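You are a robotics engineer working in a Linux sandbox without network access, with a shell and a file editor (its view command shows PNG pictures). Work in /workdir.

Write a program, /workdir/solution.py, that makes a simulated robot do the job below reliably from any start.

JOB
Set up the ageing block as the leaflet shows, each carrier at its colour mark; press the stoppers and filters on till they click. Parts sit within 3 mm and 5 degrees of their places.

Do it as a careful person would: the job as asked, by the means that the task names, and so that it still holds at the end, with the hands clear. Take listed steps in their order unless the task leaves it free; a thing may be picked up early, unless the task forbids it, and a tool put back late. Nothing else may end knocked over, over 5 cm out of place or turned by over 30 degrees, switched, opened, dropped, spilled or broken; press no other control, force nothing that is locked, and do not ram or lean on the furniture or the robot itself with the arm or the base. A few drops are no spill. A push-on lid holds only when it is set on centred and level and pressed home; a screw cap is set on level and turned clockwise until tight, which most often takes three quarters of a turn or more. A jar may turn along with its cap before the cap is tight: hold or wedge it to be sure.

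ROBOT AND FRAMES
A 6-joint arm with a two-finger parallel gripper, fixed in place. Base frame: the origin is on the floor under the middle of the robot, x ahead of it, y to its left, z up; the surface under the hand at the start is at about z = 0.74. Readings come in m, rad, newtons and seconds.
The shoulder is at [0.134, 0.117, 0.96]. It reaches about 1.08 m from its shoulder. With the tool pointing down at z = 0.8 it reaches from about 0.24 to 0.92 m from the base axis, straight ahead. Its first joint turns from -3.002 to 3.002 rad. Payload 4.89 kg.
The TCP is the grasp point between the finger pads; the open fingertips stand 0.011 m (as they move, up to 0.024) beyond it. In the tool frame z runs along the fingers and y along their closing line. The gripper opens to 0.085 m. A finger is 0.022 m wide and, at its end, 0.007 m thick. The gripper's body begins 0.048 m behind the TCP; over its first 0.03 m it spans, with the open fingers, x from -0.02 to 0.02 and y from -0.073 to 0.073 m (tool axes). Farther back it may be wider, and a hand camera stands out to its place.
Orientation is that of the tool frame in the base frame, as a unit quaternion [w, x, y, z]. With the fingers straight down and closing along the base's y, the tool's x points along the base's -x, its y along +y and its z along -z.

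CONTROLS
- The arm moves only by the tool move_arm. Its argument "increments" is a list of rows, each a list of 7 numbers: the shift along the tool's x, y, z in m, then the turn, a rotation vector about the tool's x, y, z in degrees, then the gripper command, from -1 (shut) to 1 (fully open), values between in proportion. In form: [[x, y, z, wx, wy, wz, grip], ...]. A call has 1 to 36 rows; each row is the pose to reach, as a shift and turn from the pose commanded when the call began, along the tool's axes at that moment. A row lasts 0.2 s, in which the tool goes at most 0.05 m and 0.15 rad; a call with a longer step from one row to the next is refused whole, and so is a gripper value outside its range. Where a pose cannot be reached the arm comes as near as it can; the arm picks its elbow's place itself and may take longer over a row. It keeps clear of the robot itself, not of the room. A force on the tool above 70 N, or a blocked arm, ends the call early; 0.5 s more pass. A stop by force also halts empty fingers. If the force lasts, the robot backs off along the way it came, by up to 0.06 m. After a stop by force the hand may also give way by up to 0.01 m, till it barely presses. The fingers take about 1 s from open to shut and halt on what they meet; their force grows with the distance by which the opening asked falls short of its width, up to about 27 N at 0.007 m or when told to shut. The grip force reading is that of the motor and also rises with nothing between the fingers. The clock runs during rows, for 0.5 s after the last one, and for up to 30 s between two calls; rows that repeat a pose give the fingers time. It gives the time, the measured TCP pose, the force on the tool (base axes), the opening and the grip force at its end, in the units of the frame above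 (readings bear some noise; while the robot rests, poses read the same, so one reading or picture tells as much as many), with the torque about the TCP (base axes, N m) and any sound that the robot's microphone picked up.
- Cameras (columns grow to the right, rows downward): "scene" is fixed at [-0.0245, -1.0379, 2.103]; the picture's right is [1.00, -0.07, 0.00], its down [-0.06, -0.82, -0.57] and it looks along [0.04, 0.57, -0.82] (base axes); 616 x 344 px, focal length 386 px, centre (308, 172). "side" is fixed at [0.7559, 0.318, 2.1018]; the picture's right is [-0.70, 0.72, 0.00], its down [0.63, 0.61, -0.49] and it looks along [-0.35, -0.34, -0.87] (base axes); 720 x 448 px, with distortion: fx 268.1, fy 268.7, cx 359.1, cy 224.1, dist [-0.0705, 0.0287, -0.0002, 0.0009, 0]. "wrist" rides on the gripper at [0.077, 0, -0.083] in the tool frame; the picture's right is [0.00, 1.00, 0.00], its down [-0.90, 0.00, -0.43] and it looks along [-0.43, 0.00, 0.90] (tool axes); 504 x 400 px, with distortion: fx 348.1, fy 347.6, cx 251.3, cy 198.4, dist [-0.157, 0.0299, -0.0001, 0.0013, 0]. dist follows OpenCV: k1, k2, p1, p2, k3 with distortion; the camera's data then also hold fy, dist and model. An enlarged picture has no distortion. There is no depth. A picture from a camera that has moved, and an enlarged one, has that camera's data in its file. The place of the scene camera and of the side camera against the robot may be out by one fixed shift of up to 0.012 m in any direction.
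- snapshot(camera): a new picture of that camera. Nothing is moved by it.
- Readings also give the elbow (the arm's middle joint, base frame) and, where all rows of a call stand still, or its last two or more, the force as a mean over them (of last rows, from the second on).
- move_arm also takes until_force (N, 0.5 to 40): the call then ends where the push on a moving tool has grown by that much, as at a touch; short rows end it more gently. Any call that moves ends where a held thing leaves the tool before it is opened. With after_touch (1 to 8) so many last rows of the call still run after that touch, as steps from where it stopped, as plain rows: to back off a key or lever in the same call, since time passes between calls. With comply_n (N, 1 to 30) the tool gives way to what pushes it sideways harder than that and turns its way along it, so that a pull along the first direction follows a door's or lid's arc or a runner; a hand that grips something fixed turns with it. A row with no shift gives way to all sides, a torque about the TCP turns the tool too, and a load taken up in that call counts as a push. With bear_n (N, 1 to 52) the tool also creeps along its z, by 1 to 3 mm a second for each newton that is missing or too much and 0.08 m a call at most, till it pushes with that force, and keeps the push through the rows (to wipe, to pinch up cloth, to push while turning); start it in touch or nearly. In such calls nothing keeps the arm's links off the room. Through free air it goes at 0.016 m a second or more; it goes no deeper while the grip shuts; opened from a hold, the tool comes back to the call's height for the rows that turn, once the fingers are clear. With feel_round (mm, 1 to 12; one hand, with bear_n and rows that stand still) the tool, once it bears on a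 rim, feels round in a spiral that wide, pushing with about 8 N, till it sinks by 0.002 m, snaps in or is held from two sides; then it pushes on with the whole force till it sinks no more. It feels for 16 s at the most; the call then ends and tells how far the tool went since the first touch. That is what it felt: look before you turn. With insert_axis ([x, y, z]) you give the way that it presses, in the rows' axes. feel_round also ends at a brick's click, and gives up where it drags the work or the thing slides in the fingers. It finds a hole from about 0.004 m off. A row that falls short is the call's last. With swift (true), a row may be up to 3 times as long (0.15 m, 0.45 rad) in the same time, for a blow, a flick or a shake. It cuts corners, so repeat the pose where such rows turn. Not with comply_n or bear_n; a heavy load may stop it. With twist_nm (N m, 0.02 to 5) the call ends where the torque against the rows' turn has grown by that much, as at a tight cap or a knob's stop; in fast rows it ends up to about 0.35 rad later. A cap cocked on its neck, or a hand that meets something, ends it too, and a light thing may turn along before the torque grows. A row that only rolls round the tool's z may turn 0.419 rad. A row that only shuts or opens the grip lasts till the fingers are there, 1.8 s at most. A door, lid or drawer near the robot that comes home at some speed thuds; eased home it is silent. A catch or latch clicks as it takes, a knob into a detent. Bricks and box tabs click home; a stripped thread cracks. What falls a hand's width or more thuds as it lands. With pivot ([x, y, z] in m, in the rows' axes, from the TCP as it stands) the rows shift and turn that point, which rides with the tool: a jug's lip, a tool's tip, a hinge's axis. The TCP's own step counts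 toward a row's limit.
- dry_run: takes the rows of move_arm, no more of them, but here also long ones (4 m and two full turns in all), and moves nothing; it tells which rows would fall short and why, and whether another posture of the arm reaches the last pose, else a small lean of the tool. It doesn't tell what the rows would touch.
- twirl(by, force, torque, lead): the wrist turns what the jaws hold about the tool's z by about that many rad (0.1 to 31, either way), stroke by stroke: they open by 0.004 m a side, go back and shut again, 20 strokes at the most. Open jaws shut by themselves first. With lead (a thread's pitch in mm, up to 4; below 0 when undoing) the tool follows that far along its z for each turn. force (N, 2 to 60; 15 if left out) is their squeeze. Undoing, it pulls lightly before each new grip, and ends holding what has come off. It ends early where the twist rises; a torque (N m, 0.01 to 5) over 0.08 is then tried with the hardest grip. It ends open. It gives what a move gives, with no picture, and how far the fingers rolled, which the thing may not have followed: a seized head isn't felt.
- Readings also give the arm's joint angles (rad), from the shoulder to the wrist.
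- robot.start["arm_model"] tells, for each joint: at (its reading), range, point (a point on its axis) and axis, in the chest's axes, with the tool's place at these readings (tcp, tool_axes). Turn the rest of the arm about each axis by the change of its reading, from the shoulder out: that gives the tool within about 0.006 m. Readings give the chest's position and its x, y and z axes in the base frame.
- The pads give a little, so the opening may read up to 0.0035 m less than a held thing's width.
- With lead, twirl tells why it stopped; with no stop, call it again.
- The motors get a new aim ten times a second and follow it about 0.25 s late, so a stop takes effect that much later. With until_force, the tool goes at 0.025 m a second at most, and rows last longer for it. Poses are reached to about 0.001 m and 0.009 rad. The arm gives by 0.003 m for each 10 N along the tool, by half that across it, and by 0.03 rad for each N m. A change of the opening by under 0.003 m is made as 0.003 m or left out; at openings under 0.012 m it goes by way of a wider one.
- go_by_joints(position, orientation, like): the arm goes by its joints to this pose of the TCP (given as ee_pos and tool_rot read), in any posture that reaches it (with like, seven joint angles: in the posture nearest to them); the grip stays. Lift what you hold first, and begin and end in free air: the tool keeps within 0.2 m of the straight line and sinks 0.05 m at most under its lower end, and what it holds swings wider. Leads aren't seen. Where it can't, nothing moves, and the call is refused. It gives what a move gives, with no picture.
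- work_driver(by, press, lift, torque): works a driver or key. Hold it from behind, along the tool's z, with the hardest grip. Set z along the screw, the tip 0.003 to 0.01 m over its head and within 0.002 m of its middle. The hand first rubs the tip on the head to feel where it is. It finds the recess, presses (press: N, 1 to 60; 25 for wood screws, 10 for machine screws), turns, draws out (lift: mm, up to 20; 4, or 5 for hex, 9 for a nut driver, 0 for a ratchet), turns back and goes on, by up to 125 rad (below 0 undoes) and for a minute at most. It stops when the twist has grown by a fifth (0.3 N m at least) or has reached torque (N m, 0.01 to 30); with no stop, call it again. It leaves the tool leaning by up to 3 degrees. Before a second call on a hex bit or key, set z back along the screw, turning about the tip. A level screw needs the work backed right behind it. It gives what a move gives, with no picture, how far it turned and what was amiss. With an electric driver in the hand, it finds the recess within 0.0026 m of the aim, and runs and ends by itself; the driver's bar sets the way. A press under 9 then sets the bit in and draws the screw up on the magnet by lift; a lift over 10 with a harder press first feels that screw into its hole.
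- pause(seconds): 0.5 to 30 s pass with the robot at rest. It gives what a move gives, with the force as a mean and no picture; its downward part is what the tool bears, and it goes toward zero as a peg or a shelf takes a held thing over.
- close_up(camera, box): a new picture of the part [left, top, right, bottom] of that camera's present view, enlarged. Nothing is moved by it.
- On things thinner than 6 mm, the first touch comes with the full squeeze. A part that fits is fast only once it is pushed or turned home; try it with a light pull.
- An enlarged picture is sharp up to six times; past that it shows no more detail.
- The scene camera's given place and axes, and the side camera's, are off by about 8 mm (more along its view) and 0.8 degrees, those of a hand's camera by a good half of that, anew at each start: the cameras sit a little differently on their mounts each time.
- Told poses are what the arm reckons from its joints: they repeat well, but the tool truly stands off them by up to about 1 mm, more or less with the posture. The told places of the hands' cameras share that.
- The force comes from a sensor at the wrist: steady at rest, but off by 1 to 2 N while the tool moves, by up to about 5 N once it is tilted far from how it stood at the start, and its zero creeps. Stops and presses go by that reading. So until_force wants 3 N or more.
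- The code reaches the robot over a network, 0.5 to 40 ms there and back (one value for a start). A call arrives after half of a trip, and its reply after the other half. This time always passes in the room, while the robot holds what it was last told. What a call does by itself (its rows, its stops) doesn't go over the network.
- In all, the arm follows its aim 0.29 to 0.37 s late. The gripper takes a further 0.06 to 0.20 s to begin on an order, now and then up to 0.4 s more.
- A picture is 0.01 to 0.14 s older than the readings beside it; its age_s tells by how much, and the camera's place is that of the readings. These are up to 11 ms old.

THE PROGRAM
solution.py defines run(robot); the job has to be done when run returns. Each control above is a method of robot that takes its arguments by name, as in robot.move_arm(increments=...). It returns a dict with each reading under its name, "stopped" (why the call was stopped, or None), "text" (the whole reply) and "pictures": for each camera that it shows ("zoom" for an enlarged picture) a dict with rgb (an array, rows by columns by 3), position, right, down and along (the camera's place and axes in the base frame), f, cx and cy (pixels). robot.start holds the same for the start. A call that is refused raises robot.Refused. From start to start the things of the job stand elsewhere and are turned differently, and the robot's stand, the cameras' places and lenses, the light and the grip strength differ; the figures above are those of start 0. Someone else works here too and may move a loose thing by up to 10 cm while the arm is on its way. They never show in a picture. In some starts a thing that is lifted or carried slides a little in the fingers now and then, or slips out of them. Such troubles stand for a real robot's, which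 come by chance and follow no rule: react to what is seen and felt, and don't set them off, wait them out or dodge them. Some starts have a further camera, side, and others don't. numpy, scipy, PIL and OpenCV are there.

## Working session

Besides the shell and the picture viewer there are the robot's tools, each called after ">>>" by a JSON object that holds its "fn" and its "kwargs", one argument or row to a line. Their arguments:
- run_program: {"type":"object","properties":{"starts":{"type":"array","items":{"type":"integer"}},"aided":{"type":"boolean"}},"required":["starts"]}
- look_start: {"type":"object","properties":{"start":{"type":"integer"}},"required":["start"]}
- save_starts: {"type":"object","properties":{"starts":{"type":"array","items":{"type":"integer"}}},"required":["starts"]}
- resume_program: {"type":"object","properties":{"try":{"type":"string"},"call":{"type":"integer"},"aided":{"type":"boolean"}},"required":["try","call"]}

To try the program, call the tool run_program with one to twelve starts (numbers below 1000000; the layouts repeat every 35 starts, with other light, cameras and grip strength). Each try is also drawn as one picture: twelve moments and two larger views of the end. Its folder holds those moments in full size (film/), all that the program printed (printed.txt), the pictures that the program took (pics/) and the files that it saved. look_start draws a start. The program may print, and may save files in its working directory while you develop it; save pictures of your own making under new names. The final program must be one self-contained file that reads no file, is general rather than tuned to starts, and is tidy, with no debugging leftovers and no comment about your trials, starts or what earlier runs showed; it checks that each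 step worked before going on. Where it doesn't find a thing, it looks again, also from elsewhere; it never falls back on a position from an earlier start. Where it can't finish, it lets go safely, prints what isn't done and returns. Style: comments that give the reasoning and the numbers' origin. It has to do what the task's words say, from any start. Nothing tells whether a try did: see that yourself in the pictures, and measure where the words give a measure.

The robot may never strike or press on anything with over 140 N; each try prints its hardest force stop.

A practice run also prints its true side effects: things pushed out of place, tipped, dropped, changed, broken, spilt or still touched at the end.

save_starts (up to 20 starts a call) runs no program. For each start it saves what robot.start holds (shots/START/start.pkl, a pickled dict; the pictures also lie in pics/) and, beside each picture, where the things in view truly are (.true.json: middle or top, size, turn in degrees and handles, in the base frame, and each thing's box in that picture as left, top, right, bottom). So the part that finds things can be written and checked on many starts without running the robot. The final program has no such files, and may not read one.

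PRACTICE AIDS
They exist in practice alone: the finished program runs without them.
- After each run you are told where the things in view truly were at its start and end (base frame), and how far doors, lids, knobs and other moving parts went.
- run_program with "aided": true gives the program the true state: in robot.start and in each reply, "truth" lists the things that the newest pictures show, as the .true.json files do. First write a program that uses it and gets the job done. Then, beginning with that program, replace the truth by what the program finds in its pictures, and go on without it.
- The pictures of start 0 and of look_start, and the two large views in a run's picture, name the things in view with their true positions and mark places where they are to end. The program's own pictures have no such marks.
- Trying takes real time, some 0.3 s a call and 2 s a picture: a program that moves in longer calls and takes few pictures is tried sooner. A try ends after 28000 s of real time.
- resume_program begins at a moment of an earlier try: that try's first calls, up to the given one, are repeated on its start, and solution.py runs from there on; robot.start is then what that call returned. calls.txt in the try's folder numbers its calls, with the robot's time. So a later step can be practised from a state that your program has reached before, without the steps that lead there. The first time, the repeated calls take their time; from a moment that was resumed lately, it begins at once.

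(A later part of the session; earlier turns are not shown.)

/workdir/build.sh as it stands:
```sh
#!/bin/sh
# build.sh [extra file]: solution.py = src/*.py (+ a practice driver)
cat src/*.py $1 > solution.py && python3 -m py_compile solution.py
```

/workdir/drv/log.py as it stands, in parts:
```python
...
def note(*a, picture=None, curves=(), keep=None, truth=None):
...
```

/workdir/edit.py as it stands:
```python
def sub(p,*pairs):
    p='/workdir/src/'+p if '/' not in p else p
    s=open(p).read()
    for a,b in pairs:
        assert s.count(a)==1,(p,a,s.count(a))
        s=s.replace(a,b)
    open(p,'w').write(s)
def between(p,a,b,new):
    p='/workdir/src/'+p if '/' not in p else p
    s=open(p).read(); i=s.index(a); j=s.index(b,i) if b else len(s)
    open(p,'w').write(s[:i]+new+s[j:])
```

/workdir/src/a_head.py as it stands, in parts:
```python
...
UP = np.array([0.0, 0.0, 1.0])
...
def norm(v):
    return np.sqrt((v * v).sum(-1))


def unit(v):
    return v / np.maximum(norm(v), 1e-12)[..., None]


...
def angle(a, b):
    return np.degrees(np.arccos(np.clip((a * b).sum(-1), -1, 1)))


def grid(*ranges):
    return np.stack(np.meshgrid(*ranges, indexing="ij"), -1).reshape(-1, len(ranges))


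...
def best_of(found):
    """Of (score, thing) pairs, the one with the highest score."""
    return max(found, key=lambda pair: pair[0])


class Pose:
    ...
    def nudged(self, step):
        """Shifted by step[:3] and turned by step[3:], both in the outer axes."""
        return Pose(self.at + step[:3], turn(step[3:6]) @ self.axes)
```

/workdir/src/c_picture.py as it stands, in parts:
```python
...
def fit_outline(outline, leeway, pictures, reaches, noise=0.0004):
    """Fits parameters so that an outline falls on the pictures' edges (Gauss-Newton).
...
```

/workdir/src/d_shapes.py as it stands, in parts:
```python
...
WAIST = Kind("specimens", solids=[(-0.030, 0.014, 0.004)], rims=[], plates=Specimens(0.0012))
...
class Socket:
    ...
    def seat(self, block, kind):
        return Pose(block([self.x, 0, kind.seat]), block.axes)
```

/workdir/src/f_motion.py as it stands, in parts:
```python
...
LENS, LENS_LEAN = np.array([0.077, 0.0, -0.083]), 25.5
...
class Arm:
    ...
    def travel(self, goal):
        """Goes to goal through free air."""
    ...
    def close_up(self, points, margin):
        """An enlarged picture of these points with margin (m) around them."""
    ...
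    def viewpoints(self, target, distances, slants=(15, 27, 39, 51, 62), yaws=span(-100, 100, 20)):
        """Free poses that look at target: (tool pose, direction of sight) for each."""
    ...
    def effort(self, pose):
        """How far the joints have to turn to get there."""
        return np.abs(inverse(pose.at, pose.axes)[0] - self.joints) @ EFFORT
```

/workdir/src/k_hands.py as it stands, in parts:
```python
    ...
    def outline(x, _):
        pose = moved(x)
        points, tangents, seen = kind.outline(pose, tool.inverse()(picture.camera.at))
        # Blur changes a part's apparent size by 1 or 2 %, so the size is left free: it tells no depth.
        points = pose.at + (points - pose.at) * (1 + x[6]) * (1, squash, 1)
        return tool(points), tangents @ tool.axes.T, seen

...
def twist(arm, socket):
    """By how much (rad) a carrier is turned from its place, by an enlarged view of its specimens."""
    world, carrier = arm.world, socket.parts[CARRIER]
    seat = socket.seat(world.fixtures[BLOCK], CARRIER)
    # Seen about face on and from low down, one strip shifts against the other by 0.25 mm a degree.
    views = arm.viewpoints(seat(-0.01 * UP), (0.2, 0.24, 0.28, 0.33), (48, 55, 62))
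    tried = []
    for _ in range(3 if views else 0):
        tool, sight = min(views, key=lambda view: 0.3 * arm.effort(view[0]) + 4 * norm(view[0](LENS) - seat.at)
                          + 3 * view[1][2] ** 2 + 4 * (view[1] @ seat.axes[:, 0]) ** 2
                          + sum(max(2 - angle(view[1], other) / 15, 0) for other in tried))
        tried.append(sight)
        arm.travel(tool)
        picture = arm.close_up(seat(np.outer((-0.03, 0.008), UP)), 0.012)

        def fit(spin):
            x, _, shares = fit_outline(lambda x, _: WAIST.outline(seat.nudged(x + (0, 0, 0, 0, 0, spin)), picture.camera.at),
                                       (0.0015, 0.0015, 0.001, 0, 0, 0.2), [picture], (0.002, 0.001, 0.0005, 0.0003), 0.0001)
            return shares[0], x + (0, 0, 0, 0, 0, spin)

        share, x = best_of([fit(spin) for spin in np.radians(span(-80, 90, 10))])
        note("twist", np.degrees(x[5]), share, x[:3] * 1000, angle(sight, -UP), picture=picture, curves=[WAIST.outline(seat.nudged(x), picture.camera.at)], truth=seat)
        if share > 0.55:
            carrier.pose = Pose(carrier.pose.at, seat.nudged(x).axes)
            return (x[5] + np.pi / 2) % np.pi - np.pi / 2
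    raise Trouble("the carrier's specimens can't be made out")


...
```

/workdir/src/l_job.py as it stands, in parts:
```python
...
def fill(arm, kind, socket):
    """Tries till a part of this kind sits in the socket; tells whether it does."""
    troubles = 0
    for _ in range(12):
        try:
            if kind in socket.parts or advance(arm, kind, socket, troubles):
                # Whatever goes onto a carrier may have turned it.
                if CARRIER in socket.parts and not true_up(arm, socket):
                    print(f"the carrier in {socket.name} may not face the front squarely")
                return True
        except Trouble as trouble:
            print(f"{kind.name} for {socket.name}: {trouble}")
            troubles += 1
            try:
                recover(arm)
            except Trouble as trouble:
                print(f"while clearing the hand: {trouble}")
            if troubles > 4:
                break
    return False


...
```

```bash
cd /workdir && cat > e.py <<'EOF'
from edit import *
between('k_hands.py','    # Seen about face on and from low down','        if share > 0.55:\n            carrier.pose','''    # Seen from low down and up to 50 degrees from face on, one strip shifts against the other by
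    # some 0.2 mm a degree; at 25 degrees their edges stand apart best.
    views = [(tool, sight, abs(90 - angle(unit(sight * (1, 1, 0)), seat.axes[:, 0])))
             for tool, sight in arm.viewpoints(seat(-0.01 * UP), (0.2, 0.24, 0.28, 0.33), (48, 55, 62))]
    tried = []
    for _ in range(3 if views else 0):
        tool, sight, _ = min(views, key=lambda view: 0.3 * arm.effort(view[0]) + 4 * norm(view[0](LENS) - seat.at)
                             + 3 * view[1][2] ** 2 + ((view[2] - 25) / 30) ** 2 + 5 * (view[2] > 50)
                             + sum(max(2 - angle(view[1], other) / 15, 0) for other in tried))
        tried.append(sight)
        arm.travel(tool)
        picture = arm.close_up(seat(np.outer((-0.03, 0.008), UP)), 0.012)

        def fit(across, spin):
            start = np.concatenate([across * unit(np.cross(sight, UP)), spin * UP])
            x, _, shares = fit_outline(lambda x, _: WAIST.outline(seat.nudged(start + x), picture.camera.at),
                                       (0.0015, 0.0015, 0.001, 0, 0, 0.2), [picture], (0.002, 0.001, 0.0005, 0.0003), 0.0001)
            return shares[0], start + x

        share, x = best_of([fit(*start) for start in grid((-0.0015, 0, 0.0015), np.radians(np.arange(-90, 90, 6)))])
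        note("twist", np.degrees(x[5]), share, x[:3] * 1000, angle(sight, -UP), abs(90 - angle(unit(sight * (1, 1, 0)), seat.axes[:, 0])), picture=picture, curves=[WAIST.outline(seat.nudged(x), picture.camera.at)], truth=seat)
''')
sub('l_job.py',('''            if troubles > 4:
                break
    return False
''','''            if troubles > 4:
                break
    return kind in socket.parts
'''))
EOF
python3 e.py && cat edit.py && sed -n '/^def twist/,/^def true_up/p' src/k_hands.py && ./build.sh drv/log.py && echo ok
```

```text
def sub(p,*pairs):
    p='/workdir/src/'+p if '/' not in p else p
    s=open(p).read()
    for a,b in pairs:
        assert s.count(a)==1,(p,a,s.count(a))
        s=s.replace(a,b)
    open(p,'w').write(s)
def between(p,a,b,new):
    p='/workdir/src/'+p if '/' not in p else p
    s=open(p).read(); i=s.index(a); j=s.index(b,i) if b else len(s)
    open(p,'w').write(s[:i]+new+s[j:])
def twist(arm, socket):
    """By how much (rad) a carrier is turned from its place, by an enlarged view of its specimens."""
    world, carrier = arm.world, socket.parts[CARRIER]
    seat = socket.seat(world.fixtures[BLOCK], CARRIER)
    # Seen from low down and up to 50 degrees from face on, one strip shifts against the other by
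    # some 0.2 mm a degree; at 25 degrees their edges stand apart best.
    views = [(tool, sight, abs(90 - angle(unit(sight * (1, 1, 0)), seat.axes[:, 0])))
             for tool, sight in arm.viewpoints(seat(-0.01 * UP), (0.2, 0.24, 0.28, 0.33), (48, 55, 62))]
    tried = []
    for _ in range(3 if views else 0):
        tool, sight, _ = min(views, key=lambda view: 0.3 * arm.effort(view[0]) + 4 * norm(view[0](LENS) - seat.at)
                             + 3 * view[1][2] ** 2 + ((view[2] - 25) / 30) ** 2 + 5 * (view[2] > 50)
                             + sum(max(2 - angle(view[1], other) / 15, 0) for other in tried))
        tried.append(sight)
        arm.travel(tool)
        picture = arm.close_up(seat(np.outer((-0.03, 0.008), UP)), 0.012)

        def fit(across, spin):
            start = np.concatenate([across * unit(np.cross(sight, UP)), spin * UP])
            x, _, shares = fit_outline(lambda x, _: WAIST.outline(seat.nudged(start + x), picture.camera.at),
                                       (0.0015, 0.0015, 0.001, 0, 0, 0.2), [picture], (0.002, 0.001, 0.0005, 0.0003), 0.0001)
            return shares[0], start + x

        share, x = best_of([fit(*start) for start in grid((-0.0015, 0, 0.0015), np.radians(np.arange(-90, 90, 6)))])
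        note("twist", np.degrees(x[5]), share, x[:3] * 1000, angle(sight, -UP), abs(90 - angle(unit(sight * (1, 1, 0)), seat.axes[:, 0])), picture=picture, curves=[WAIST.outline(seat.nudged(x), picture.camera.at)], truth=seat)
        if share > 0.55:
            carrier.pose = Pose(carrier.pose.at, seat.nudged(x).axes)
            return (x[5] + np.pi / 2) % np.pi - np.pi / 2
    raise Trouble("the carrier's specimens can't be made out")


def true_up(arm, socket):
ok
```

>>> {"fn": "run_program", "kwargs": {
  "starts": [10,11,12,14,18,19]
}}

```text
start 10: the program ran to its end; ended at 1180 s after 640 calls; force stops 0; side effects: none; picture: runs/022_start10/film.png
truly, at the start (base frame, m): ageing block middle [0.731, -0.26, 0.768], turned -176.0 degrees; ageing tube middle [0.766, 0.145, 0.803], turned -88.0 degrees; specimen carrier middle [0.754, -0.475, 0.823], turned -96.0 degrees; ageing tube middle [0.772, -0.119, 0.795], turned 173.0 degrees; specimen carrier middle [0.746, -0.544, 0.823], turned -96.0 degrees; ageing tube middle [0.608, -0.062, 0.795], turned 143.0 degrees; specimen carrier middle [0.761, -0.405, 0.823], turned -96.0 degrees; dial thermometer middle [0.648, -0.55, 0.757], turned -145.0 degrees; bored stopper middle [0.64, -0.151, 0.754], turned -45.0 degrees; air filter middle [0.875, -0.52, 0.752], turned 148.0 degrees; bored stopper middle [0.832, 0.037, 0.756], turned 102.0 degrees; air filter middle [0.682, -0.376, 0.76], turned 116.0 degrees; bored stopper middle [0.711, -0.107, 0.754], turned 27.0 degrees; air filter middle [0.851, -0.4, 0.752], turned 100.0 degrees
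truly, at the end (base frame, m): ageing block middle [0.731, -0.26, 0.768], turned -176.0 degrees; ageing tube middle [0.694, -0.263, 0.807], turned -130.0 degrees; specimen carrier middle [0.813, -0.253, 0.831], turned 5.0 degrees; ageing tube middle [0.753, -0.258, 0.807], turned 163.0 degrees; specimen carrier middle [0.753, -0.257, 0.831], turned 5.0 degrees; ageing tube middle [0.813, -0.253, 0.807], turned 136.0 degrees; specimen carrier middle [0.694, -0.263, 0.831], turned -176.0 degrees; dial thermometer middle [0.642, -0.266, 0.795], turned 155.0 degrees; bored stopper middle [0.813, -0.253, 0.862], turned -49.0 degrees; air filter middle [0.694, -0.263, 0.906], turned 153.0 degrees; bored stopper middle [0.694, -0.263, 0.862], turned 170.0 degrees; air filter middle [0.753, -0.257, 0.906], turned 127.0 degrees; bored stopper middle [0.753, -0.258, 0.862], turned 14.0 degrees; air filter middle [0.813, -0.253, 0.906], turned 104.0 degrees; carrier board middle [0.706, -0.5, 0.759], turned -96.0 degrees; ageing leaflet middle [0.997, -0.235, 0.873], turned -90.0 degrees
truly, parts that move: brown kit box lid flap turns from 90 (shut) to 0 (open) degrees: 0 at the start, 0 to 0 on the way, 0 at the end; brown kit box lid turns from 90 (shut) to 0 (open) degrees: 0 at the start, 0 to 0 on the way, 0 at the end; brown kit box right lid wing turns from 90 (shut) to 0 (open) degrees: 0 at the start, 0 to 0 on the way, 0 at the end
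stopper for bore 2: the stopper is no longer where it was
All is set up.

start 11: the program ran to its end; ended at 968 s after 531 calls; force stops 0; side effects: none; picture: runs/022_start11/film.png
truly, at the start (base frame, m): ageing block middle [0.773, -0.242, 0.768], turned -90.0 degrees; ageing tube middle [0.608, 0.015, 0.795], turned -106.0 degrees; specimen carrier middle [0.765, -0.517, 0.823], turned -90.0 degrees; ageing tube middle [0.849, -0.047, 0.795], turned -105.0 degrees; specimen carrier middle [0.765, -0.587, 0.823], turned -90.0 degrees; ageing tube middle [0.651, -0.284, 0.795], turned 156.0 degrees; specimen carrier middle [0.765, -0.447, 0.823], turned -90.0 degrees; dial thermometer middle [0.919, -0.546, 0.749], turned -53.0 degrees; bored stopper middle [0.822, 0.047, 0.754], turned 2.0 degrees; air filter middle [0.852, -0.425, 0.752], turned 76.0 degrees; bored stopper middle [0.634, -0.187, 0.754], turned 12.0 degrees; air filter middle [0.6, -0.505, 0.752], turned -168.0 degrees; bored stopper middle [0.723, -0.054, 0.762], turned -112.0 degrees; air filter middle [0.706, -0.65, 0.76], turned 14.0 degrees
truly, at the end (base frame, m): ageing block middle [0.773, -0.242, 0.768], turned -90.0 degrees; ageing tube middle [0.772, -0.281, 0.807], turned -120.0 degrees; specimen carrier middle [0.773, -0.161, 0.831], turned -89.0 degrees; ageing tube middle [0.772, -0.22, 0.807], turned -121.0 degrees; specimen carrier middle [0.772, -0.22, 0.831], turned -89.0 degrees; ageing tube middle [0.773, -0.161, 0.807], turned 172.0 degrees; specimen carrier middle [0.772, -0.282, 0.831], turned -89.0 degrees; dial thermometer middle [0.774, -0.332, 0.795], turned 28.0 degrees; bored stopper middle [0.772, -0.281, 0.862], turned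 -15.0 degrees; air filter middle [0.772, -0.22, 0.906], turned 82.0 degrees; bored stopper middle [0.773, -0.161, 0.862], turned 19.0 degrees; air filter middle [0.773, -0.161, 0.906], turned -139.0 degrees; bored stopper middle [0.772, -0.22, 0.862], turned -135.0 degrees; air filter middle [0.772, -0.281, 0.906], turned 36.0 degrees; ageing leaflet middle [0.993, -0.258, 0.873], turned -91.0 degrees; carrier board middle [0.72, -0.547, 0.759], turned -90.0 degrees
truly, parts that move: brown kit box lid turns from 90 (shut) to 0 (open) degrees: 0 at the start, 0 to 0 on the way, 0 at the end; brown kit box left lid wing turns from 90 (shut) to 0 (open) degrees: 0 at the start, 0 to 0 on the way, 0 at the end; brown kit box back wall turns from 90 (shut) to 0 (open) degrees: -0 at the start, -0 to -0 on the way, -0 at the end; brown kit box lid flap turns from 90 (shut) to 0 (open) degrees: 0 at the start, 0 to 0 on the way, 0 at the end; brown kit box right lid wing turns from 90 (shut) to 0 (open) degrees: 0 at the start, 0 to 0 on the way, 0 at the end; brown kit box right back ear turns from 90 (shut) to 0 (open) degrees: 0 at the start, 0 to 0 on the way, 0 at the end
All is set up.

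start 12: the program ran to its end; ended at 978 s after 542 calls; force stops 0; side effects: none; picture: runs/022_start12/film.png
truly, at the start (base frame, m): ageing block middle [0.845, -0.152, 0.768], turned -89.0 degrees; ageing tube middle [0.708, 0.169, 0.803], turned 177.0 degrees; specimen carrier middle [0.789, -0.411, 0.823], turned -90.0 degrees; ageing tube middle [0.744, -0.045, 0.795], turned -3.0 degrees; specimen carrier middle [0.789, -0.481, 0.823], turned -90.0 degrees; ageing tube middle [0.698, -0.183, 0.795], turned -101.0 degrees; specimen carrier middle [0.789, -0.341, 0.823], turned -90.0 degrees; dial thermometer middle [0.898, -0.614, 0.749], turned -8.0 degrees; bored stopper middle [0.668, -0.048, 0.754], turned -78.0 degrees; air filter middle [0.798, -0.584, 0.752], turned 59.0 degrees; bored stopper middle [0.932, 0.022, 0.754], turned -87.0 degrees; air filter middle [0.649, -0.608, 0.752], turned -117.0 degrees; bored stopper middle [0.631, 0.011, 0.754], turned -3.0 degrees; air filter middle [0.894, -0.421, 0.752], turned 42.0 degrees
truly, at the end (base frame, m): ageing block middle [0.845, -0.152, 0.768], turned -89.0 degrees; ageing tube middle [0.845, -0.19, 0.807], turned 155.0 degrees; specimen carrier middle [0.844, -0.071, 0.831], turned -88.0 degrees; ageing tube middle [0.844, -0.071, 0.807], turned -2.0 degrees; specimen carrier middle [0.845, -0.131, 0.831], turned -88.0 degrees; ageing tube middle [0.845, -0.131, 0.807], turned -92.0 degrees; specimen carrier middle [0.845, -0.19, 0.831], turned -88.0 degrees; dial thermometer middle [0.847, -0.243, 0.796], turned 37.0 degrees; bored stopper middle [0.844, -0.071, 0.862], turned -83.0 degrees; air filter middle [0.845, -0.19, 0.906], turned 81.0 degrees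; bored stopper middle [0.845, -0.19, 0.862], turned -90.0 degrees; air filter middle [0.844, -0.071, 0.906], turned -78.0 degrees; bored stopper middle [0.845, -0.131, 0.862], turned 1.0 degrees; air filter middle [0.845, -0.131, 0.906], turned 58.0 degrees; ageing leaflet middle [1.046, -0.297, 0.873], turned -89.0 degrees; carrier board middle [0.744, -0.441, 0.759], turned -90.0 degrees
truly, parts that move: brown kit box right lid wing turns from 90 (shut) to 0 (open) degrees: 0 at the start, 0 to 0 on the way, 0 at the end; brown kit box lid turns from 90 (shut) to 0 (open) degrees: 0 at the start, 0 to 0 on the way, 0 at the end; brown kit box lid flap turns from 90 (shut) to 0 (open) degrees: 0 at the start, 0 to 0 on the way, 0 at the end
All is set up.

start 14: the program ran to its end; ended at 1691 s after 730 calls; force stops 0; side effects: none; picture: runs/022_start14/film.png
truly, at the start (base frame, m): ageing block middle [0.815, -0.148, 0.768], turned -87.0 degrees; ageing tube middle [0.88, 0.078, 0.755], turned 89.0 degrees; specimen carrier middle [0.743, -0.426, 0.823], turned -98.0 degrees; ageing tube middle [0.641, -0.168, 0.795], turned -116.0 degrees; specimen carrier middle [0.734, -0.496, 0.823], turned -98.0 degrees; ageing tube middle [0.603, 0.13, 0.795], turned 114.0 degrees; specimen carrier middle [0.753, -0.357, 0.823], turned -98.0 degrees; dial thermometer middle [0.851, -0.422, 0.749], turned -159.0 degrees; bored stopper middle [0.834, 0.112, 0.754], turned 85.0 degrees; air filter middle [0.849, -0.334, 0.752], turned -29.0 degrees; bored stopper middle [0.602, 0.021, 0.754], turned 101.0 degrees; air filter middle [0.601, -0.532, 0.76], turned 84.0 degrees; bored stopper middle [0.629, -0.104, 0.754], turned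 -127.0 degrees; air filter middle [0.939, -0.452, 0.752], turned -83.0 degrees; carrier board middle [0.695, -0.45, 0.759], turned -98.0 degrees
truly, at the end (base frame, m): ageing block middle [0.815, -0.148, 0.768], turned -87.0 degrees; ageing tube middle [0.88, 0.078, 0.755], turned 89.0 degrees; specimen carrier middle [0.81, -0.067, 0.831], turned -87.0 degrees; ageing tube middle [0.815, -0.126, 0.807], turned -98.0 degrees; specimen carrier middle [0.814, -0.126, 0.831], turned -90.0 degrees; ageing tube middle [0.811, -0.067, 0.807], turned 101.0 degrees; specimen carrier middle [0.753, -0.357, 0.823], turned -98.0 degrees; dial thermometer middle [0.82, -0.238, 0.796], turned 32.0 degrees; bored stopper middle [0.815, -0.126, 0.862], turned 59.0 degrees; air filter middle [0.629, -0.193, 0.751], turned 27.0 degrees; bored stopper middle [0.811, -0.067, 0.862], turned 93.0 degrees; air filter middle [0.81, -0.067, 0.906], turned 125.0 degrees; bored stopper middle [0.668, -0.119, 0.757], turned -99.0 degrees; air filter middle [0.814, -0.126, 0.906], turned -28.0 degrees; ageing leaflet middle [0.997, -0.185, 0.873], turned -90.0 degrees; tube board middle [0.72, 0.112, 0.759], turned -90.0 degrees
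truly, parts that move: brown kit box lid turns from 90 (shut) to 0 (open) degrees: 0 at the start, 0 to 0 on the way, 0 at the end; brown kit box right lid wing turns from 90 (shut) to 0 (open) degrees: 0 at the start, 0 to 0 on the way, 0 at the end; brown kit box lid flap turns from 90 (shut) to 0 (open) degrees: 0 at the start, 0 to 0 on the way, 0 at the end
tube for bore 3: the stopper didn't come up (stopped in row 3: the held thing left the tool; the commanded pose is now the measured one)
Not done: tube in bore 3, carrier in bore 3, stopper in bore 3, filter in bore 3

start 18: the program ran to its end; ended at 1048 s after 557 calls; force stops 0; side effects: none; picture: runs/022_start18/film.png
truly, at the start (base frame, m): ageing block middle [0.791, -0.205, 0.768], turned -93.0 degrees; ageing tube middle [0.663, 0.145, 0.795], turned 21.0 degrees; specimen carrier middle [0.807, -0.472, 0.823], turned -90.0 degrees; ageing tube middle [0.643, -0.058, 0.795], turned 6.0 degrees; specimen carrier middle [0.807, -0.542, 0.823], turned -90.0 degrees; ageing tube middle [0.733, 0.136, 0.803], turned 0.0 degrees; specimen carrier middle [0.807, -0.402, 0.823], turned -90.0 degrees; dial thermometer middle [0.638, -0.652, 0.749], turned 151.0 degrees; bored stopper middle [0.677, -0.22, 0.754], turned 157.0 degrees; air filter middle [0.809, -0.707, 0.752], turned 170.0 degrees; bored stopper middle [0.635, -0.005, 0.754], turned -83.0 degrees; air filter middle [0.633, -0.502, 0.752], turned -170.0 degrees; bored stopper middle [0.882, -0.029, 0.756], turned 78.0 degrees; air filter middle [0.876, -0.395, 0.752], turned 54.0 degrees
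truly, at the end (base frame, m): ageing block middle [0.791, -0.205, 0.768], turned -93.0 degrees; ageing tube middle [0.792, -0.182, 0.807], turned -30.0 degrees; specimen carrier middle [0.798, -0.123, 0.831], turned -92.0 degrees; ageing tube middle [0.789, -0.243, 0.807], turned 47.0 degrees; specimen carrier middle [0.72, -0.5, 0.823], turned -96.0 degrees; ageing tube middle [0.797, -0.123, 0.807], turned -18.0 degrees; specimen carrier middle [0.788, -0.244, 0.831], turned -95.0 degrees; dial thermometer middle [0.786, -0.294, 0.795], turned 85.0 degrees; bored stopper middle [0.789, -0.243, 0.862], turned -109.0 degrees; air filter middle [0.788, -0.244, 0.906], turned -112.0 degrees; bored stopper middle [0.797, -0.123, 0.862], turned -86.0 degrees; air filter middle [0.798, -0.123, 0.906], turned -135.0 degrees; bored stopper middle [0.882, -0.029, 0.756], turned 78.0 degrees; air filter middle [0.876, -0.395, 0.752], turned 54.0 degrees; ageing leaflet middle [1.027, -0.278, 0.873], turned -86.0 degrees; carrier board middle [0.762, -0.502, 0.759], turned -90.0 degrees
truly, parts that move: brown kit box right lid wing turns from 90 (shut) to 0 (open) degrees: 0 at the start, 0 to 0 on the way, 0 at the end; brown kit box lid turns from 90 (shut) to 0 (open) degrees: 0 at the start, 0 to 0 on the way, 0 at the end; brown kit box lid flap turns from 90 (shut) to 0 (open) degrees: 0 at the start, 0 to 0 on the way, 0 at the end; brown kit box right side turns from 90 (shut) to 0 (open) degrees: 0 at the start, 0 to 0 on the way, 0 at the end; brown kit box right back ear turns from 90 (shut) to 0 (open) degrees: 0 at the start, 0 to 0 on the way, 0 at the end
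thermometer for the small hole: the thermometer didn't come up (stopped in row 2: the held thing left the tool; the commanded pose is now the measured one)
carrier for bore 2: there is no clear way for the arm
carrier for bore 2: there is no clear way for the arm
carrier for bore 2: there is no clear way for the arm
carrier for bore 2: there is no clear way for the arm
carrier for bore 2: there is no clear way for the arm
Not done: carrier in bore 2, stopper in bore 2, filter in bore 2

start 19: the program ran to its end; ended at 1052 s after 576 calls; force stops 0; side effects: none; picture: runs/022_start19/film.png
truly, at the start (base frame, m): ageing block middle [0.863, -0.217, 0.768], turned -87.0 degrees; ageing tube middle [0.771, -0.049, 0.803], turned 169.0 degrees; specimen carrier middle [0.799, -0.482, 0.823], turned -87.0 degrees; ageing tube middle [0.627, 0.055, 0.755], turned -95.0 degrees; specimen carrier middle [0.802, -0.552, 0.823], turned -87.0 degrees; ageing tube middle [0.736, -0.326, 0.795], turned -150.0 degrees; specimen carrier middle [0.795, -0.412, 0.823], turned -87.0 degrees; dial thermometer middle [0.894, -0.669, 0.749], turned -139.0 degrees; bored stopper middle [0.645, 0.116, 0.754], turned -47.0 degrees; air filter middle [0.718, -0.485, 0.76], turned 172.0 degrees; bored stopper middle [0.644, -0.151, 0.754], turned 85.0 degrees; air filter middle [0.938, -0.568, 0.752], turned 134.0 degrees; bored stopper middle [0.661, -0.216, 0.754], turned 89.0 degrees; air filter middle [0.895, -0.46, 0.752], turned 175.0 degrees; tube board middle [0.778, 0.048, 0.759], turned -91.0 degrees; brown kit box lid flap middle [0.79, 0.227, 0.741], turned to 0.0 degrees (shut 90.0, open 0.0)
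truly, at the end (base frame, m): ageing block middle [0.863, -0.217, 0.768], turned -87.0 degrees; ageing tube middle [0.86, -0.136, 0.807], turned 166.0 degrees; specimen carrier middle [0.86, -0.136, 0.831], turned -86.0 degrees; ageing tube middle [0.864, -0.255, 0.807], turned -154.0 degrees; specimen carrier middle [0.863, -0.196, 0.831], turned -87.0 degrees; ageing tube middle [0.862, -0.196, 0.807], turned -139.0 degrees; specimen carrier middle [0.864, -0.255, 0.831], turned -86.0 degrees; dial thermometer middle [0.868, -0.307, 0.795], turned 84.0 degrees; bored stopper middle [0.86, -0.136, 0.862], turned -66.0 degrees; air filter middle [0.86, -0.136, 0.906], turned -163.0 degrees; bored stopper middle [0.864, -0.255, 0.862], turned 87.0 degrees; air filter middle [0.864, -0.255, 0.906], turned 152.0 degrees; bored stopper middle [0.862, -0.196, 0.862], turned 98.0 degrees; air filter middle [0.863, -0.196, 0.906], turned -167.0 degrees; ageing leaflet middle [1.041, -0.209, 0.873], turned -89.0 degrees; carrier board middle [0.755, -0.514, 0.759], turned -87.0 degrees
truly, parts that move: brown kit box lid flap turns from 90 (shut) to 0 (open) degrees: 0 at the start, 0 to 0 on the way, 0 at the end; brown kit box right lid wing turns from 90 (shut) to 0 (open) degrees: 0 at the start, 0 to 0 on the way, 0 at the end; brown kit box lid turns from 90 (shut) to 0 (open) degrees: 0 at the start, 0 to 0 on the way, 0 at the end
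All is set up.
```

```bash
cd /workdir && python3 summ.py 22
```

```text
== runs/022_start10
  115 inspect carrier 0.6563 [ 0.752 -0.478 0.82 ] 1.327 0.00673 
  178 inspect stopper 0.6703 [0.833 0.037 0.756] 70.29 0.001866 
  206 doubtful tube 0.5957 [0.767 0.146 0.803] 
  260 doubtful thermometer 0.4279 [ 0.648 -0.55 0.757] 
  331 sits thermometer [0.811 0.941] [-1.312 0.418 -0.742] 2.976 [n005] 
  338 inspect tube 0.6912 [0.768 0.145 0.805] 179.6 0.1114 
  345 plan tube 8.349 False 127.5 53.21 37.5 
  361 taken tube 0.1149 [-0.079 -0.392 0.09 ] [ 0.28 0. -0.335] [n007] 
  374 set down tube [ 0.649 0.438 -0.872] stopped in row 7: the force on the tool changed by as much as was asked; the commanded pose now lies on the ro
  572 held carrier 0.8355 [-0.113 -0.915 -1.672] [0.228 0.139 0.032] first 0.8355 other 0.8355 [n025] 
  597 sits carrier [0.78 0.452] [ 1.724 -1.386 0.803] 0.06559 [n027] 
  624 held carrier 0.7989 [-0.334 -1.032 -2.437] [ 0.304 -0.125 -1.131] first 0.7989 other 0.7989 [n031] 
  779 hover stopper [0.078] 0.0001128 True [n047] 
  779 TROUBLE the stopper is no longer where it was 
  794 inspect stopper 0.02801 [ 0.73 -0.123 0.754] 4.83 0.02508 
  870 target 0.8489 [-2.949 0.223 0. ] [-2.326 0.089] [n051] 
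  900 sits stopper [0.774 0.69 ] [-0.974 -2.204 -1.622] 3.089 [n052] 
  910 inspect stopper 0.6642 [0.833 0.037 0.756] 70.4 0.0002994 
  918 inspect stopper 0.6333 [0.833 0.037 0.755] 71.4 0.001192 
  925 inspect stopper 0.7275 [0.832 0.036 0.753] 69.27 0.003114 
  925 plan stopper 6.054 False -82.5 13.23 12.5 
  946 taken stopper 0.3206 [-0.924 0.42 0.184] [0.374 0.008 0.013] [n055] 
  960 set down stopper [-0.152 0.231 -2.071] None 
  970 inspect stopper 0.766 [ 0.643 -0.473 0.764] 70.42 0.002477 
  1001 held stopper 0.7831 [-0.572 -0.09 -2.125] [0.002 0.698 0.023] first 0.7831 other 0.8483 [n058] 
  1001 target 0.9102 [ 1.175 -3.406 0. ] [-0.338 -2.28 ] [n059] 
  1030 sits stopper [0.631 0.707] [ 1.834 -3.088 -1.71 ] 3.516 [n060] 
  1102 target 0.8742 [-1.206 1.687 0. ] [-2.18 -0.518] [n071] 
  1151 target 0.8625 [-3.143 0.651 0. ] [-1.308 -2.436] [n077] 
  1174 sits filter [0.864 0.947] [ 0.912 -2.918 -0.899] 0.2554 [n078] 
  twists 1.9 1.4 0.2 0.9 1.5 1.1 2.1 1.6 0.9 real 849
== runs/022_start11
  218 doubtful thermometer 0.4151 [ 0.916 -0.547 0.746] 
  245 plan thermometer 7.456 False -75 22.81 6 
  274 set down thermometer [0.099 0.016 0.226] stopped in row 6: the force on the tool changed by as much as was asked; the commanded pose now lies on t
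  twists 1.2 0.5 0.6 0.7 0.5 0.9 0.5 0.4 0.9 real 668
== runs/022_start12
  154 doubtful filter 0.9061 [ 0.8 -0.584 0.752] 
  234 doubtful thermometer 0.4201 [ 0.894 -0.612 0.752] 
  262 plan thermometer 7.871 False None 38.68 17.44 
  286 set down thermometer [ 0.167 -0.109 -0.465] stopped in row 7: the force on the tool changed by as much as was asked; the commanded pose now lies o
  330 held thermometer 0.8139 [-1.576 -0.336 -1.985] [ 0.136 -0.364 0.104] first 0.8139 other 0.8139 [n005] 
  646 sits carrier [0.678 0.691] [-1.725 2.048 0.855] 0.07433 [n039] 
  943 taken filter 0.389 [-1.067 1.241 0.251] [-0.011 -0.004 0.01 ] [n072] 
  twists 0.9 0.7 0.1 0.9 0.9 0.5 1.0 1.0 0.9 real 656
== runs/022_start14
  146 doubtful filter 0.9528 [ 0.601 -0.533 0.759] 
  214 doubtful tube 0.6151 [0.88 0.077 0.755] 
  250 doubtful thermometer 0.4131 [ 0.852 -0.421 0.751] 
  306 held thermometer 0.764 [-0.258 0.773 -2.405] [3.418 3.028 3.63 ] first 0.764 other 0.7709 [n003] 
  491 set down stopper [-0.046 -0.039 0.121] stopped in row 6: the force on the tool changed by as much as was asked; the commanded pose now lies on the
  545 !! None stopped in row 3: the held thing left the tool [ 0.629 -0.104 0.781] 0.0344 
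  557 set down stopper [-0.346 0.081 0.321] stopped in row 6: the force on the tool changed by as much as was asked; the commanded pose now lies on the 
  609 !! None stopped in row 3: the held thing left the tool [ 0.653 -0.128 0.781] 0.0339 
  621 set down stopper [0.154 0.181 0.521] stopped in row 6: the force on the tool changed by as much as was asked; the commanded pose now lies on the r
  687 set down stopper [-0.046 0.681 3.321] stopped in row 5: the force on the tool changed by as much as was asked; the commanded pose now lies on the 
  743 !! None stopped in row 3: the held thing left the tool [ 0.652 -0.128 0.771] 0.036 
  749 TROUBLE the stopper didn't come up (stopped in row 3: the held thing left the tool) 
  818 set down stopper [-0.146 0.086 0.721] stopped in row 6: the force on the tool changed by as much as was asked; the commanded pose now lies on the 
  884 set down stopper [-0.346 -0.314 -1.079] stopped in row 6: the force on the tool changed by as much as was asked; the commanded pose now lies on th
  950 set down stopper [ 0.754 0.086 -1.179] None 
  1016 set down stopper [ 0.254 0.486 -0.579] stopped in row 6: the force on the tool changed by as much as was asked; the commanded pose now lies on th
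  1084 set down stopper [-0.246 -0.214 0.721] stopped in row 6: the force on the tool changed by as much as was asked; the commanded pose now lies on th
  1149 set down stopper [ 0.554 -0.014 0.021] stopped in row 7: the force on the tool changed by as much as was asked; the commanded pose now lies on th
  1217 set down stopper [0.354 0.086 0.621] stopped in row 6: the force on the tool changed by as much as was asked; the commanded pose now lies on the 
  1455 set down filter [ 0.058 -0.119 32.538] stopped in row 7: the force on the tool changed by as much as was asked; the commanded pose now lies on th
  1464 inspect filter 0.2563 [ 0.663 -0.119 0.748] 77.18 0.04677 
  1546 !! None stopped in row 3: the held thing left the tool [0.824 0.119 0.781] 0.0347 
  twists 0.0 0.6 0.1 -2.1 -1.4 -2.6 real 1300
== runs/022_start18
  142 doubtful filter 0.944 [ 0.808 -0.707 0.753] 
  182 inspect stopper 0.7655 [ 0.882 -0.028 0.756] 70.21 0.001246 
  196 doubtful tube 0.7419 [0.663 0.146 0.795] 
  231 doubtful tube 0.644 [0.731 0.135 0.806] 
  276 TROUBLE the thermometer didn't come up (stopped in row 2: the held thing left the tool) 
  372 held thermometer 0.8054 [ 0.591 0.563 -1.473] [0.959 1.914 1.864] first 0.8054 other 0.8054 [n005] 
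  624 TROUBLE there is no clear way for the arm 
  631 set down carrier [0.095 0.742 1.111] stopped in row 6: the force on the tool changed by as much as was asked; the commanded pose now lies on the r
  656 TROUBLE there is no clear way for the arm 
  662 set down carrier [-0.054 0.748 0.933] stopped in row 7: the force on the tool changed by as much as was asked; the commanded pose now lies on the 
  687 TROUBLE there is no clear way for the arm 
  693 set down carrier [ 0.367 -0.178 0.818] stopped in row 7: the force on the tool changed by as much as was asked; the commanded pose now lies on the
  718 TROUBLE there is no clear way for the arm 
  724 set down carrier [ 0.043 -0.441 0.681] stopped in row 7: the force on the tool changed by as much as was asked; the commanded pose now lies on the
  749 TROUBLE there is no clear way for the arm 
  755 set down carrier [-0.505 0.002 0.438] stopped in row 6: the force on the tool changed by as much as was asked; the commanded pose now lies on the 
  twists 1.5 -1.4 1.4 -1.3 1.6 -1.2 real 772
== runs/022_start19
  211 doubtful tube 0.6646 [ 0.772 -0.049 0.804] 
  292 set down carrier [ 0.318 -0.501 2.225] stopped in row 4: the force on the tool changed by as much as was asked; the commanded pose now lies on the
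  307 plan thermometer 8.105 True -45 35.57 45 
  333 held thermometer 0.7794 [-0.63 0.865 -1.378] [3.145 1.675 3.441] first 0.7794 other 0.8076 [n005] 
  342 rim [-0.134 -0.023 1.004] [ 0.5 -0.6 3. ] 
  500 set down tube [-0.631 -0.76 -0.09 ] stopped in row 6: the force on the tool changed by as much as was asked; the commanded pose now lies on the ro
  1018 taken filter 0.9249 [-1.746 1.463 1.154] [-0.043 -0.014 -0.32 ] [n077] 
  twists 0.8 0.4 0.7 0.6 -0.0 0.6 0.5 -0.0 0.9 real 734
```

View /workdir/runs/022_start14/film.png

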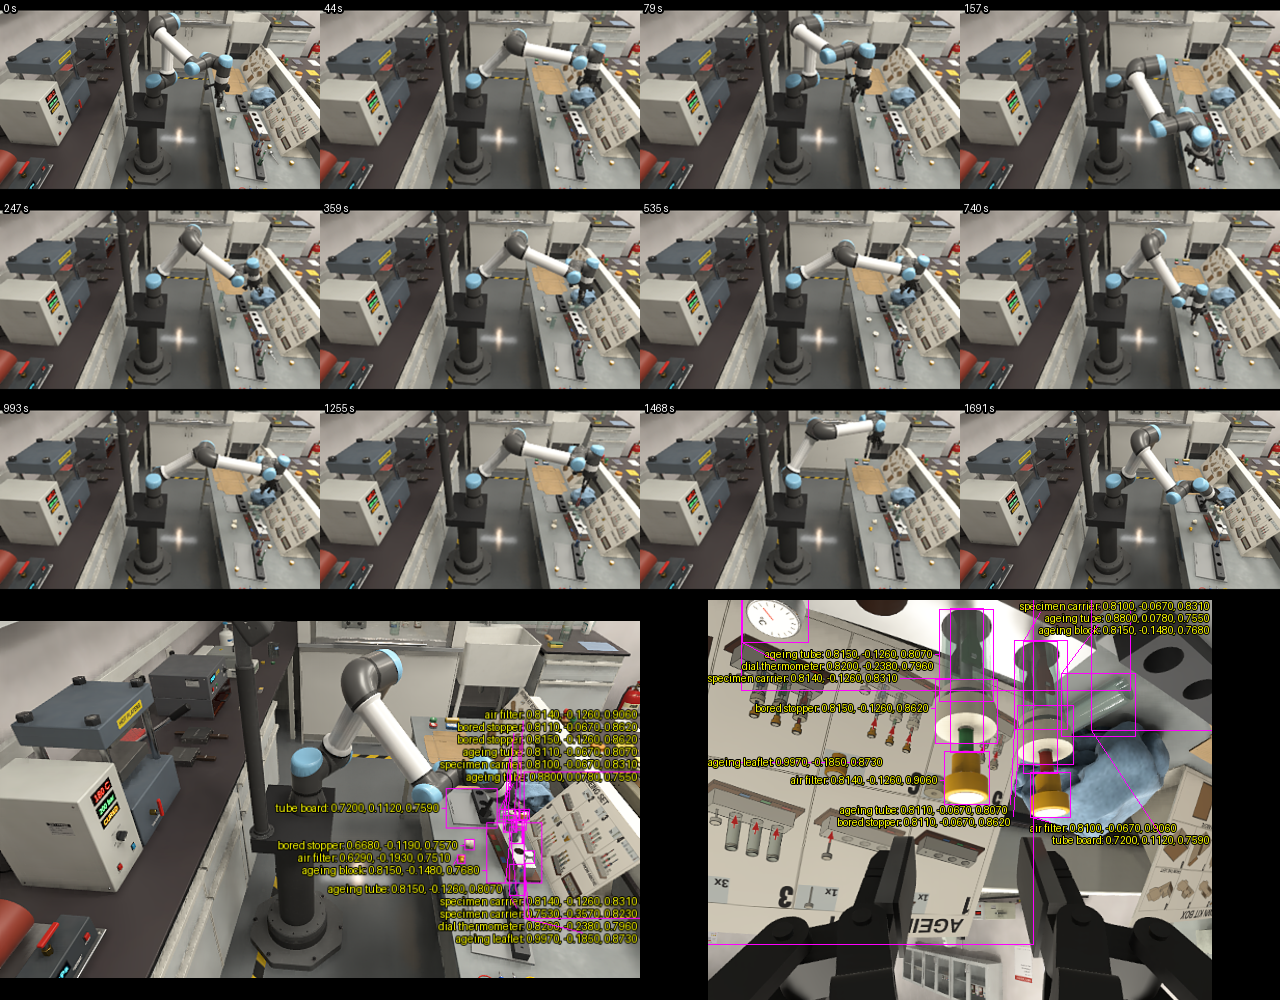

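```bash
cd /workdir && sed -n '/^4[3-9][0-9] /p;/^5[0-9][0-9] /p;/^6[0-2][0-9] /p;/^7[34][0-9] /p;/^14[2-9][0-9] /p' runs/022_start14/log.txt | cut -c1-170; echo; sed -n '/^2[5-9][0-9] /p;/^6[0-5][0-9] /p' runs/022_start18/log.txt | cut -c1-170; cat dev.py
```

```text
432 sits tube [0.848 0.566] [ 0.427 -0.84   0.98 ] 0.1992 [n015]
438 inspect tube 0.9611 [0.881 0.077 0.756] 90 0.0002182 
438 plan stopper 0.01002 False 0 0.2684 0 
472 hover stopper [0.902] 0.000251 True [n016]
480 grip stopper 0.0333 0.036 0 2.8 [-0.2  0.1  0. ] 
480 taken stopper 0.9023 [-0.268 -0.426 -0.01 ] [-0.027  0.007  0.022] [n017]
491 set down stopper [-0.046 -0.039  0.121] stopped in row 6: the force on the tool changed by as much as was asked; the commanded pose now lies on the row's line, as far
501 inspect stopper 1.031 [ 0.652 -0.247  0.754] 0.1135 0.0004809 
508 inspect tube 0.9299 [0.881 0.078 0.754] 88.05 0.003735 
508 plan stopper 0.00602 False 0 0.1817 0 
540 hover stopper [0.921] 0.0002454 True [n018]
545 !! None stopped in row 3: the held thing left the tool; the commanded pose is now the measured one [ 0.629 -0.104  0.781] 0.0344 
548 grip stopper 0.0339 0.036 0 4.2 [ 0.2 -0.3 -0.1] 
548 taken stopper 0.9366 [-0.256 -0.58  -0.005] [-0.167  0.014 -0.294] [n019]
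557 set down stopper [-0.346  0.081  0.321] stopped in row 6: the force on the tool changed by as much as was asked; the commanded pose now lies on the row's line, as far
566 inspect stopper 1.095 [ 0.652 -0.128  0.754] 0.1182 0.0002573 
573 inspect tube 0.9184 [0.881 0.078 0.754] 87.9 0.0004848 
573 plan stopper 0.00722 False 0 0.1182 0 
604 hover stopper [0.917] 0.00027 True [n020]
609 !! None stopped in row 3: the held thing left the tool; the commanded pose is now the measured one [ 0.653 -0.128  0.781] 0.0339 
612 grip stopper 0.0336 0.036 0 4.1 [-0.2  0.1 -0.1] 
612 taken stopper 0.913 [-0.292 -0.304 -0.008] [-0.019  0.01  -0.094] [n021]
621 set down stopper [0.154 0.181 0.521] stopped in row 6: the force on the tool changed by as much as was asked; the commanded pose now lies on the row's line, as far al
735 hover stopper [0.913] 0.0004521 True [n024]
743 !! None stopped in row 3: the held thing left the tool; the commanded pose is now the measured one [ 0.652 -0.128  0.771] 0.036 
747 grip stopper 0.0328 0.036 0 4.9 [ 0.3 -0.3 -0.2] 
747 taken stopper 0.8915 [-0.618 -0.668 -0.016] [-0.118  0.001 -0.01 ] [n025]
749 TROUBLE the stopper didn't come up (stopped in row 3: the held thing left the tool; the commanded pose is now the measured one) 
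1442 hover filter [0.941] 0.0003368 True [n058]
1446 grip filter 0.024 0.024 0 27 [-0.2  0.7 -0.3] 
1446 taken filter 0.8269 [-0.402 -0.606 -0.005] [-0.173  0.019 -0.555] [n059]
1455 set down filter [ 0.058 -0.119 32.538] stopped in row 7: the force on the tool changed by as much as was asked; the commanded pose now lies on the row's line, as far
1464 inspect filter 0.2563 [ 0.663 -0.119  0.748] 77.18 0.04677 
1494 candidate filter 1.096 [ 0.63  -0.194  0.751] 

254 inspect thermometer 0.6215 [ 0.638 -0.652  0.75 ] 81.16 0.00374 
261 inspect thermometer 0.6199 [ 0.638 -0.651  0.75 ] 80.86 0.0007991 
261 plan thermometer 3.594 True -37.5 43.78 37.5 
269 hover thermometer [0.782] 0.00113 True [n001]
274 grip thermometer 0.0284 0.029 -37.5 40 [-0.2  0.2 -0.6] 
274 taken thermometer 0.8061 [-0.377 -0.318 -0.315] [-0.019 -0.019 -0.404] [n002]
276 TROUBLE the thermometer didn't come up (stopped in row 2: the held thing left the tool; the commanded pose is now the measured one) 
601 twist 1.453 0.8286 [-0.16   1.288  0.381] 62 25.82 [n028]
610 inspect carrier 0.9235 [ 0.807 -0.542  0.824] 0.09997 0.0005206 
610 plan carrier 1.534 True -30 29.91 30 
617 hover carrier [0.945] 0.0001924 True [n029]
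622 grip carrier 0.008 0.008 -30 40 [0.2 0.4 0.4] 
622 taken carrier 0.7694 [ 0.144 -0.004 -0.083] [0.398 0.007 0.552] [n030]
624 TROUBLE there is no clear way for the arm 
631 set down carrier [0.095 0.742 1.111] stopped in row 6: the force on the tool changed by as much as was asked; the commanded pose now lies on the row's line, as far al
641 inspect carrier 0.9436 [ 0.721 -0.498  0.824] 0.05778 0.0003323 
641 plan carrier 1.546 True -30 30.02 30 
648 hover carrier [0.865] 0.0005246 True [n031]
653 grip carrier 0.008 0.008 -30 39.7 [ 0.2 -0.3  0.4] 
653 taken carrier 0.8675 [ 0.247  0.388 -0.138] [0.468 0.022 0.153] [n032]
656 TROUBLE there is no clear way for the arm 
import glob,pickle,json,time,sys
for _f in sorted(glob.glob('/workdir/src/*.py')): exec(compile(open(_f).read(),_f,'exec'))
np.set_printoptions(precision=4,suppress=True,linewidth=170)
def draw(pic,curves,sc=1,label=''):
    im=cv2.resize(pic.rgb[:,:,::-1].copy(),None,fx=sc,fy=sc,interpolation=cv2.INTER_CUBIC)
    for pts,col in curves:
        for u in pic.project(np.reshape(pts,(-1,3))):
            u=(u+0.5)*sc-0.5
            if np.abs(u).max()<5000: cv2.circle(im,(int(round(u[0]*8)),int(round(u[1]*8))),6,col,-1,cv2.LINE_AA,3)
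    if label: cv2.putText(im,label,(3,14),0,0.45,(0,255,255),1)
    return im
def mont(ims,cols,out='pics/m.png',sc=1):
    h=max(i.shape[0] for i in ims); w=max(i.shape[1] for i in ims); rows=(len(ims)+cols-1)//cols
    M=np.zeros((rows*h,cols*w,3),np.uint8)
    for k,i in enumerate(ims): M[k//cols*h:k//cols*h+i.shape[0],k%cols*w:k%cols*w+i.shape[1]]=i if i.ndim==3 else i[...,None]
    if sc!=1: M=cv2.resize(M,None,fx=sc,fy=sc,interpolation=cv2.INTER_AREA)
    cv2.imwrite(out,M)
NAMES={'ageing tube':TUBE,'bored stopper':STOPPER,'air filter':FILTER,'dial thermometer':THERMOMETER,'specimen carrier':CARRIER}
def mkpic(r,eye): return Picture(r['data'],Pose(r['at'],r['axes']),r['opening'],eye)
def data(s):
    D=pickle.load(open(sorted(glob.glob(f'/workdir/runs/*_start{s}/data.pkl'))[-1],'rb'))
    for k in ('cal','far','near'): D[k]=[mkpic(r,D['eye']) for r in D[k]]
    D['close']=[(t,[mkpic(r,D['eye']) for r in p]) for t,p in D['close']]; D['block']=Pose(*D['block'])
    return D
def have(): return sorted({int(f.split('start')[1].split('/')[0]) for f in glob.glob('/workdir/runs/*/data.pkl')})
def tpose(t):
    "pose from truth (yaw convention: axis leans toward yaw-90?)"
    return Pose(t['centre'],tilted(t['tilt'],np.radians(t['yaw'])))
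def topview(points,mid,truth=()):
    ch=Chart(SHOULDER+0.72*level(mid),mid,(1.0,1.5),0.003)
    im=np.zeros(ch.shape+(3,),np.uint8)
    p=points[np.argsort(points[:,2])]; c=np.round(ch.cells(p)).astype(int); ok=((c>=0)&(c<ch.shape)).all(1)
    col=cv2.applyColorMap(np.clip((p[ok,2]-0.74)/0.3*255,0,255).astype(np.uint8)[:,None],cv2.COLORMAP_TURBO)[:,0]
    im[c[ok,0],c[ok,1]]=col
    for t in truth:
        if t['name'] in NAMES: cv2.circle(im,tuple(np.round(ch.cells(np.array(t['centre']))).astype(int)[::-1].tolist()),7,(255,255,255),1)
    return np.ascontiguousarray(im[::-1,::-1])
import os
def true_parts(D):
    "Parts fitted from truth + close views"
    out=[]
    for t,P in D['close']:
        k=NAMES[t['name']]; best=None
        for dy in ((0,) if t['tilt']<3 or t['tilt']>177 else (0,90,180,270)):
            p0=Pose(t['centre'],tilted(t['tilt'],np.radians(t['yaw']+dy)))
            x,dev,sh=fit_outline(lambda x,pic:k.outline(p0.nudged(x),pic.camera.at),[.003]*3+[.05]*3,P,(.003,.002,.001,.0006))
            if best is None or sh.sum()>best[0]: best=sh.sum(),p0.nudged(x)
        out.append((t['name'],best[1].at,best[1].axes,t['tilt']))
    return out
def cached(s):
    f=f'/workdir/cache/{s}.pkl'
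    if not os.path.exists(f):
        os.makedirs('/workdir/cache',exist_ok=True)
        D=data(s); w=World(); w.fixtures[BLOCK]=D['block']; find_boards(w,D['far']+D['near'])
        pickle.dump(dict(fix={k.name:(p.at,p.axes) for k,p in w.fixtures.items()},cloud=stereo_cloud([D['far'],D['near']]).astype(np.float32),parts=true_parts(D)),open(f,'wb'))
    C=pickle.load(open(f,'rb')); w=World()
    for fx in (BLOCK,TUBE_BOARD,CARRIER_BOARD): w.fixtures[fx]=Pose(*C['fix'][fx.name])
    w.parts=[Part(NAMES[n],Pose(a,b)) for n,a,b,_ in C['parts']]
    return w,C['cloud'].astype(float)
def note(*a,**k): pass
def loadpic(r):
    p=Picture.__new__(Picture); p.rgb=r['rgb']; p.height,p.width=p.rgb.shape[:2]; p.f=r['f']; p.centre=r['centre']; p.camera=p.told=Pose(*r['cam']); p.fields={}
    p.open=r['open'].copy() if r['open'].dtype==bool else np.unpackbits(r['open']).reshape(p.height,p.width).astype(bool)
    return p
```

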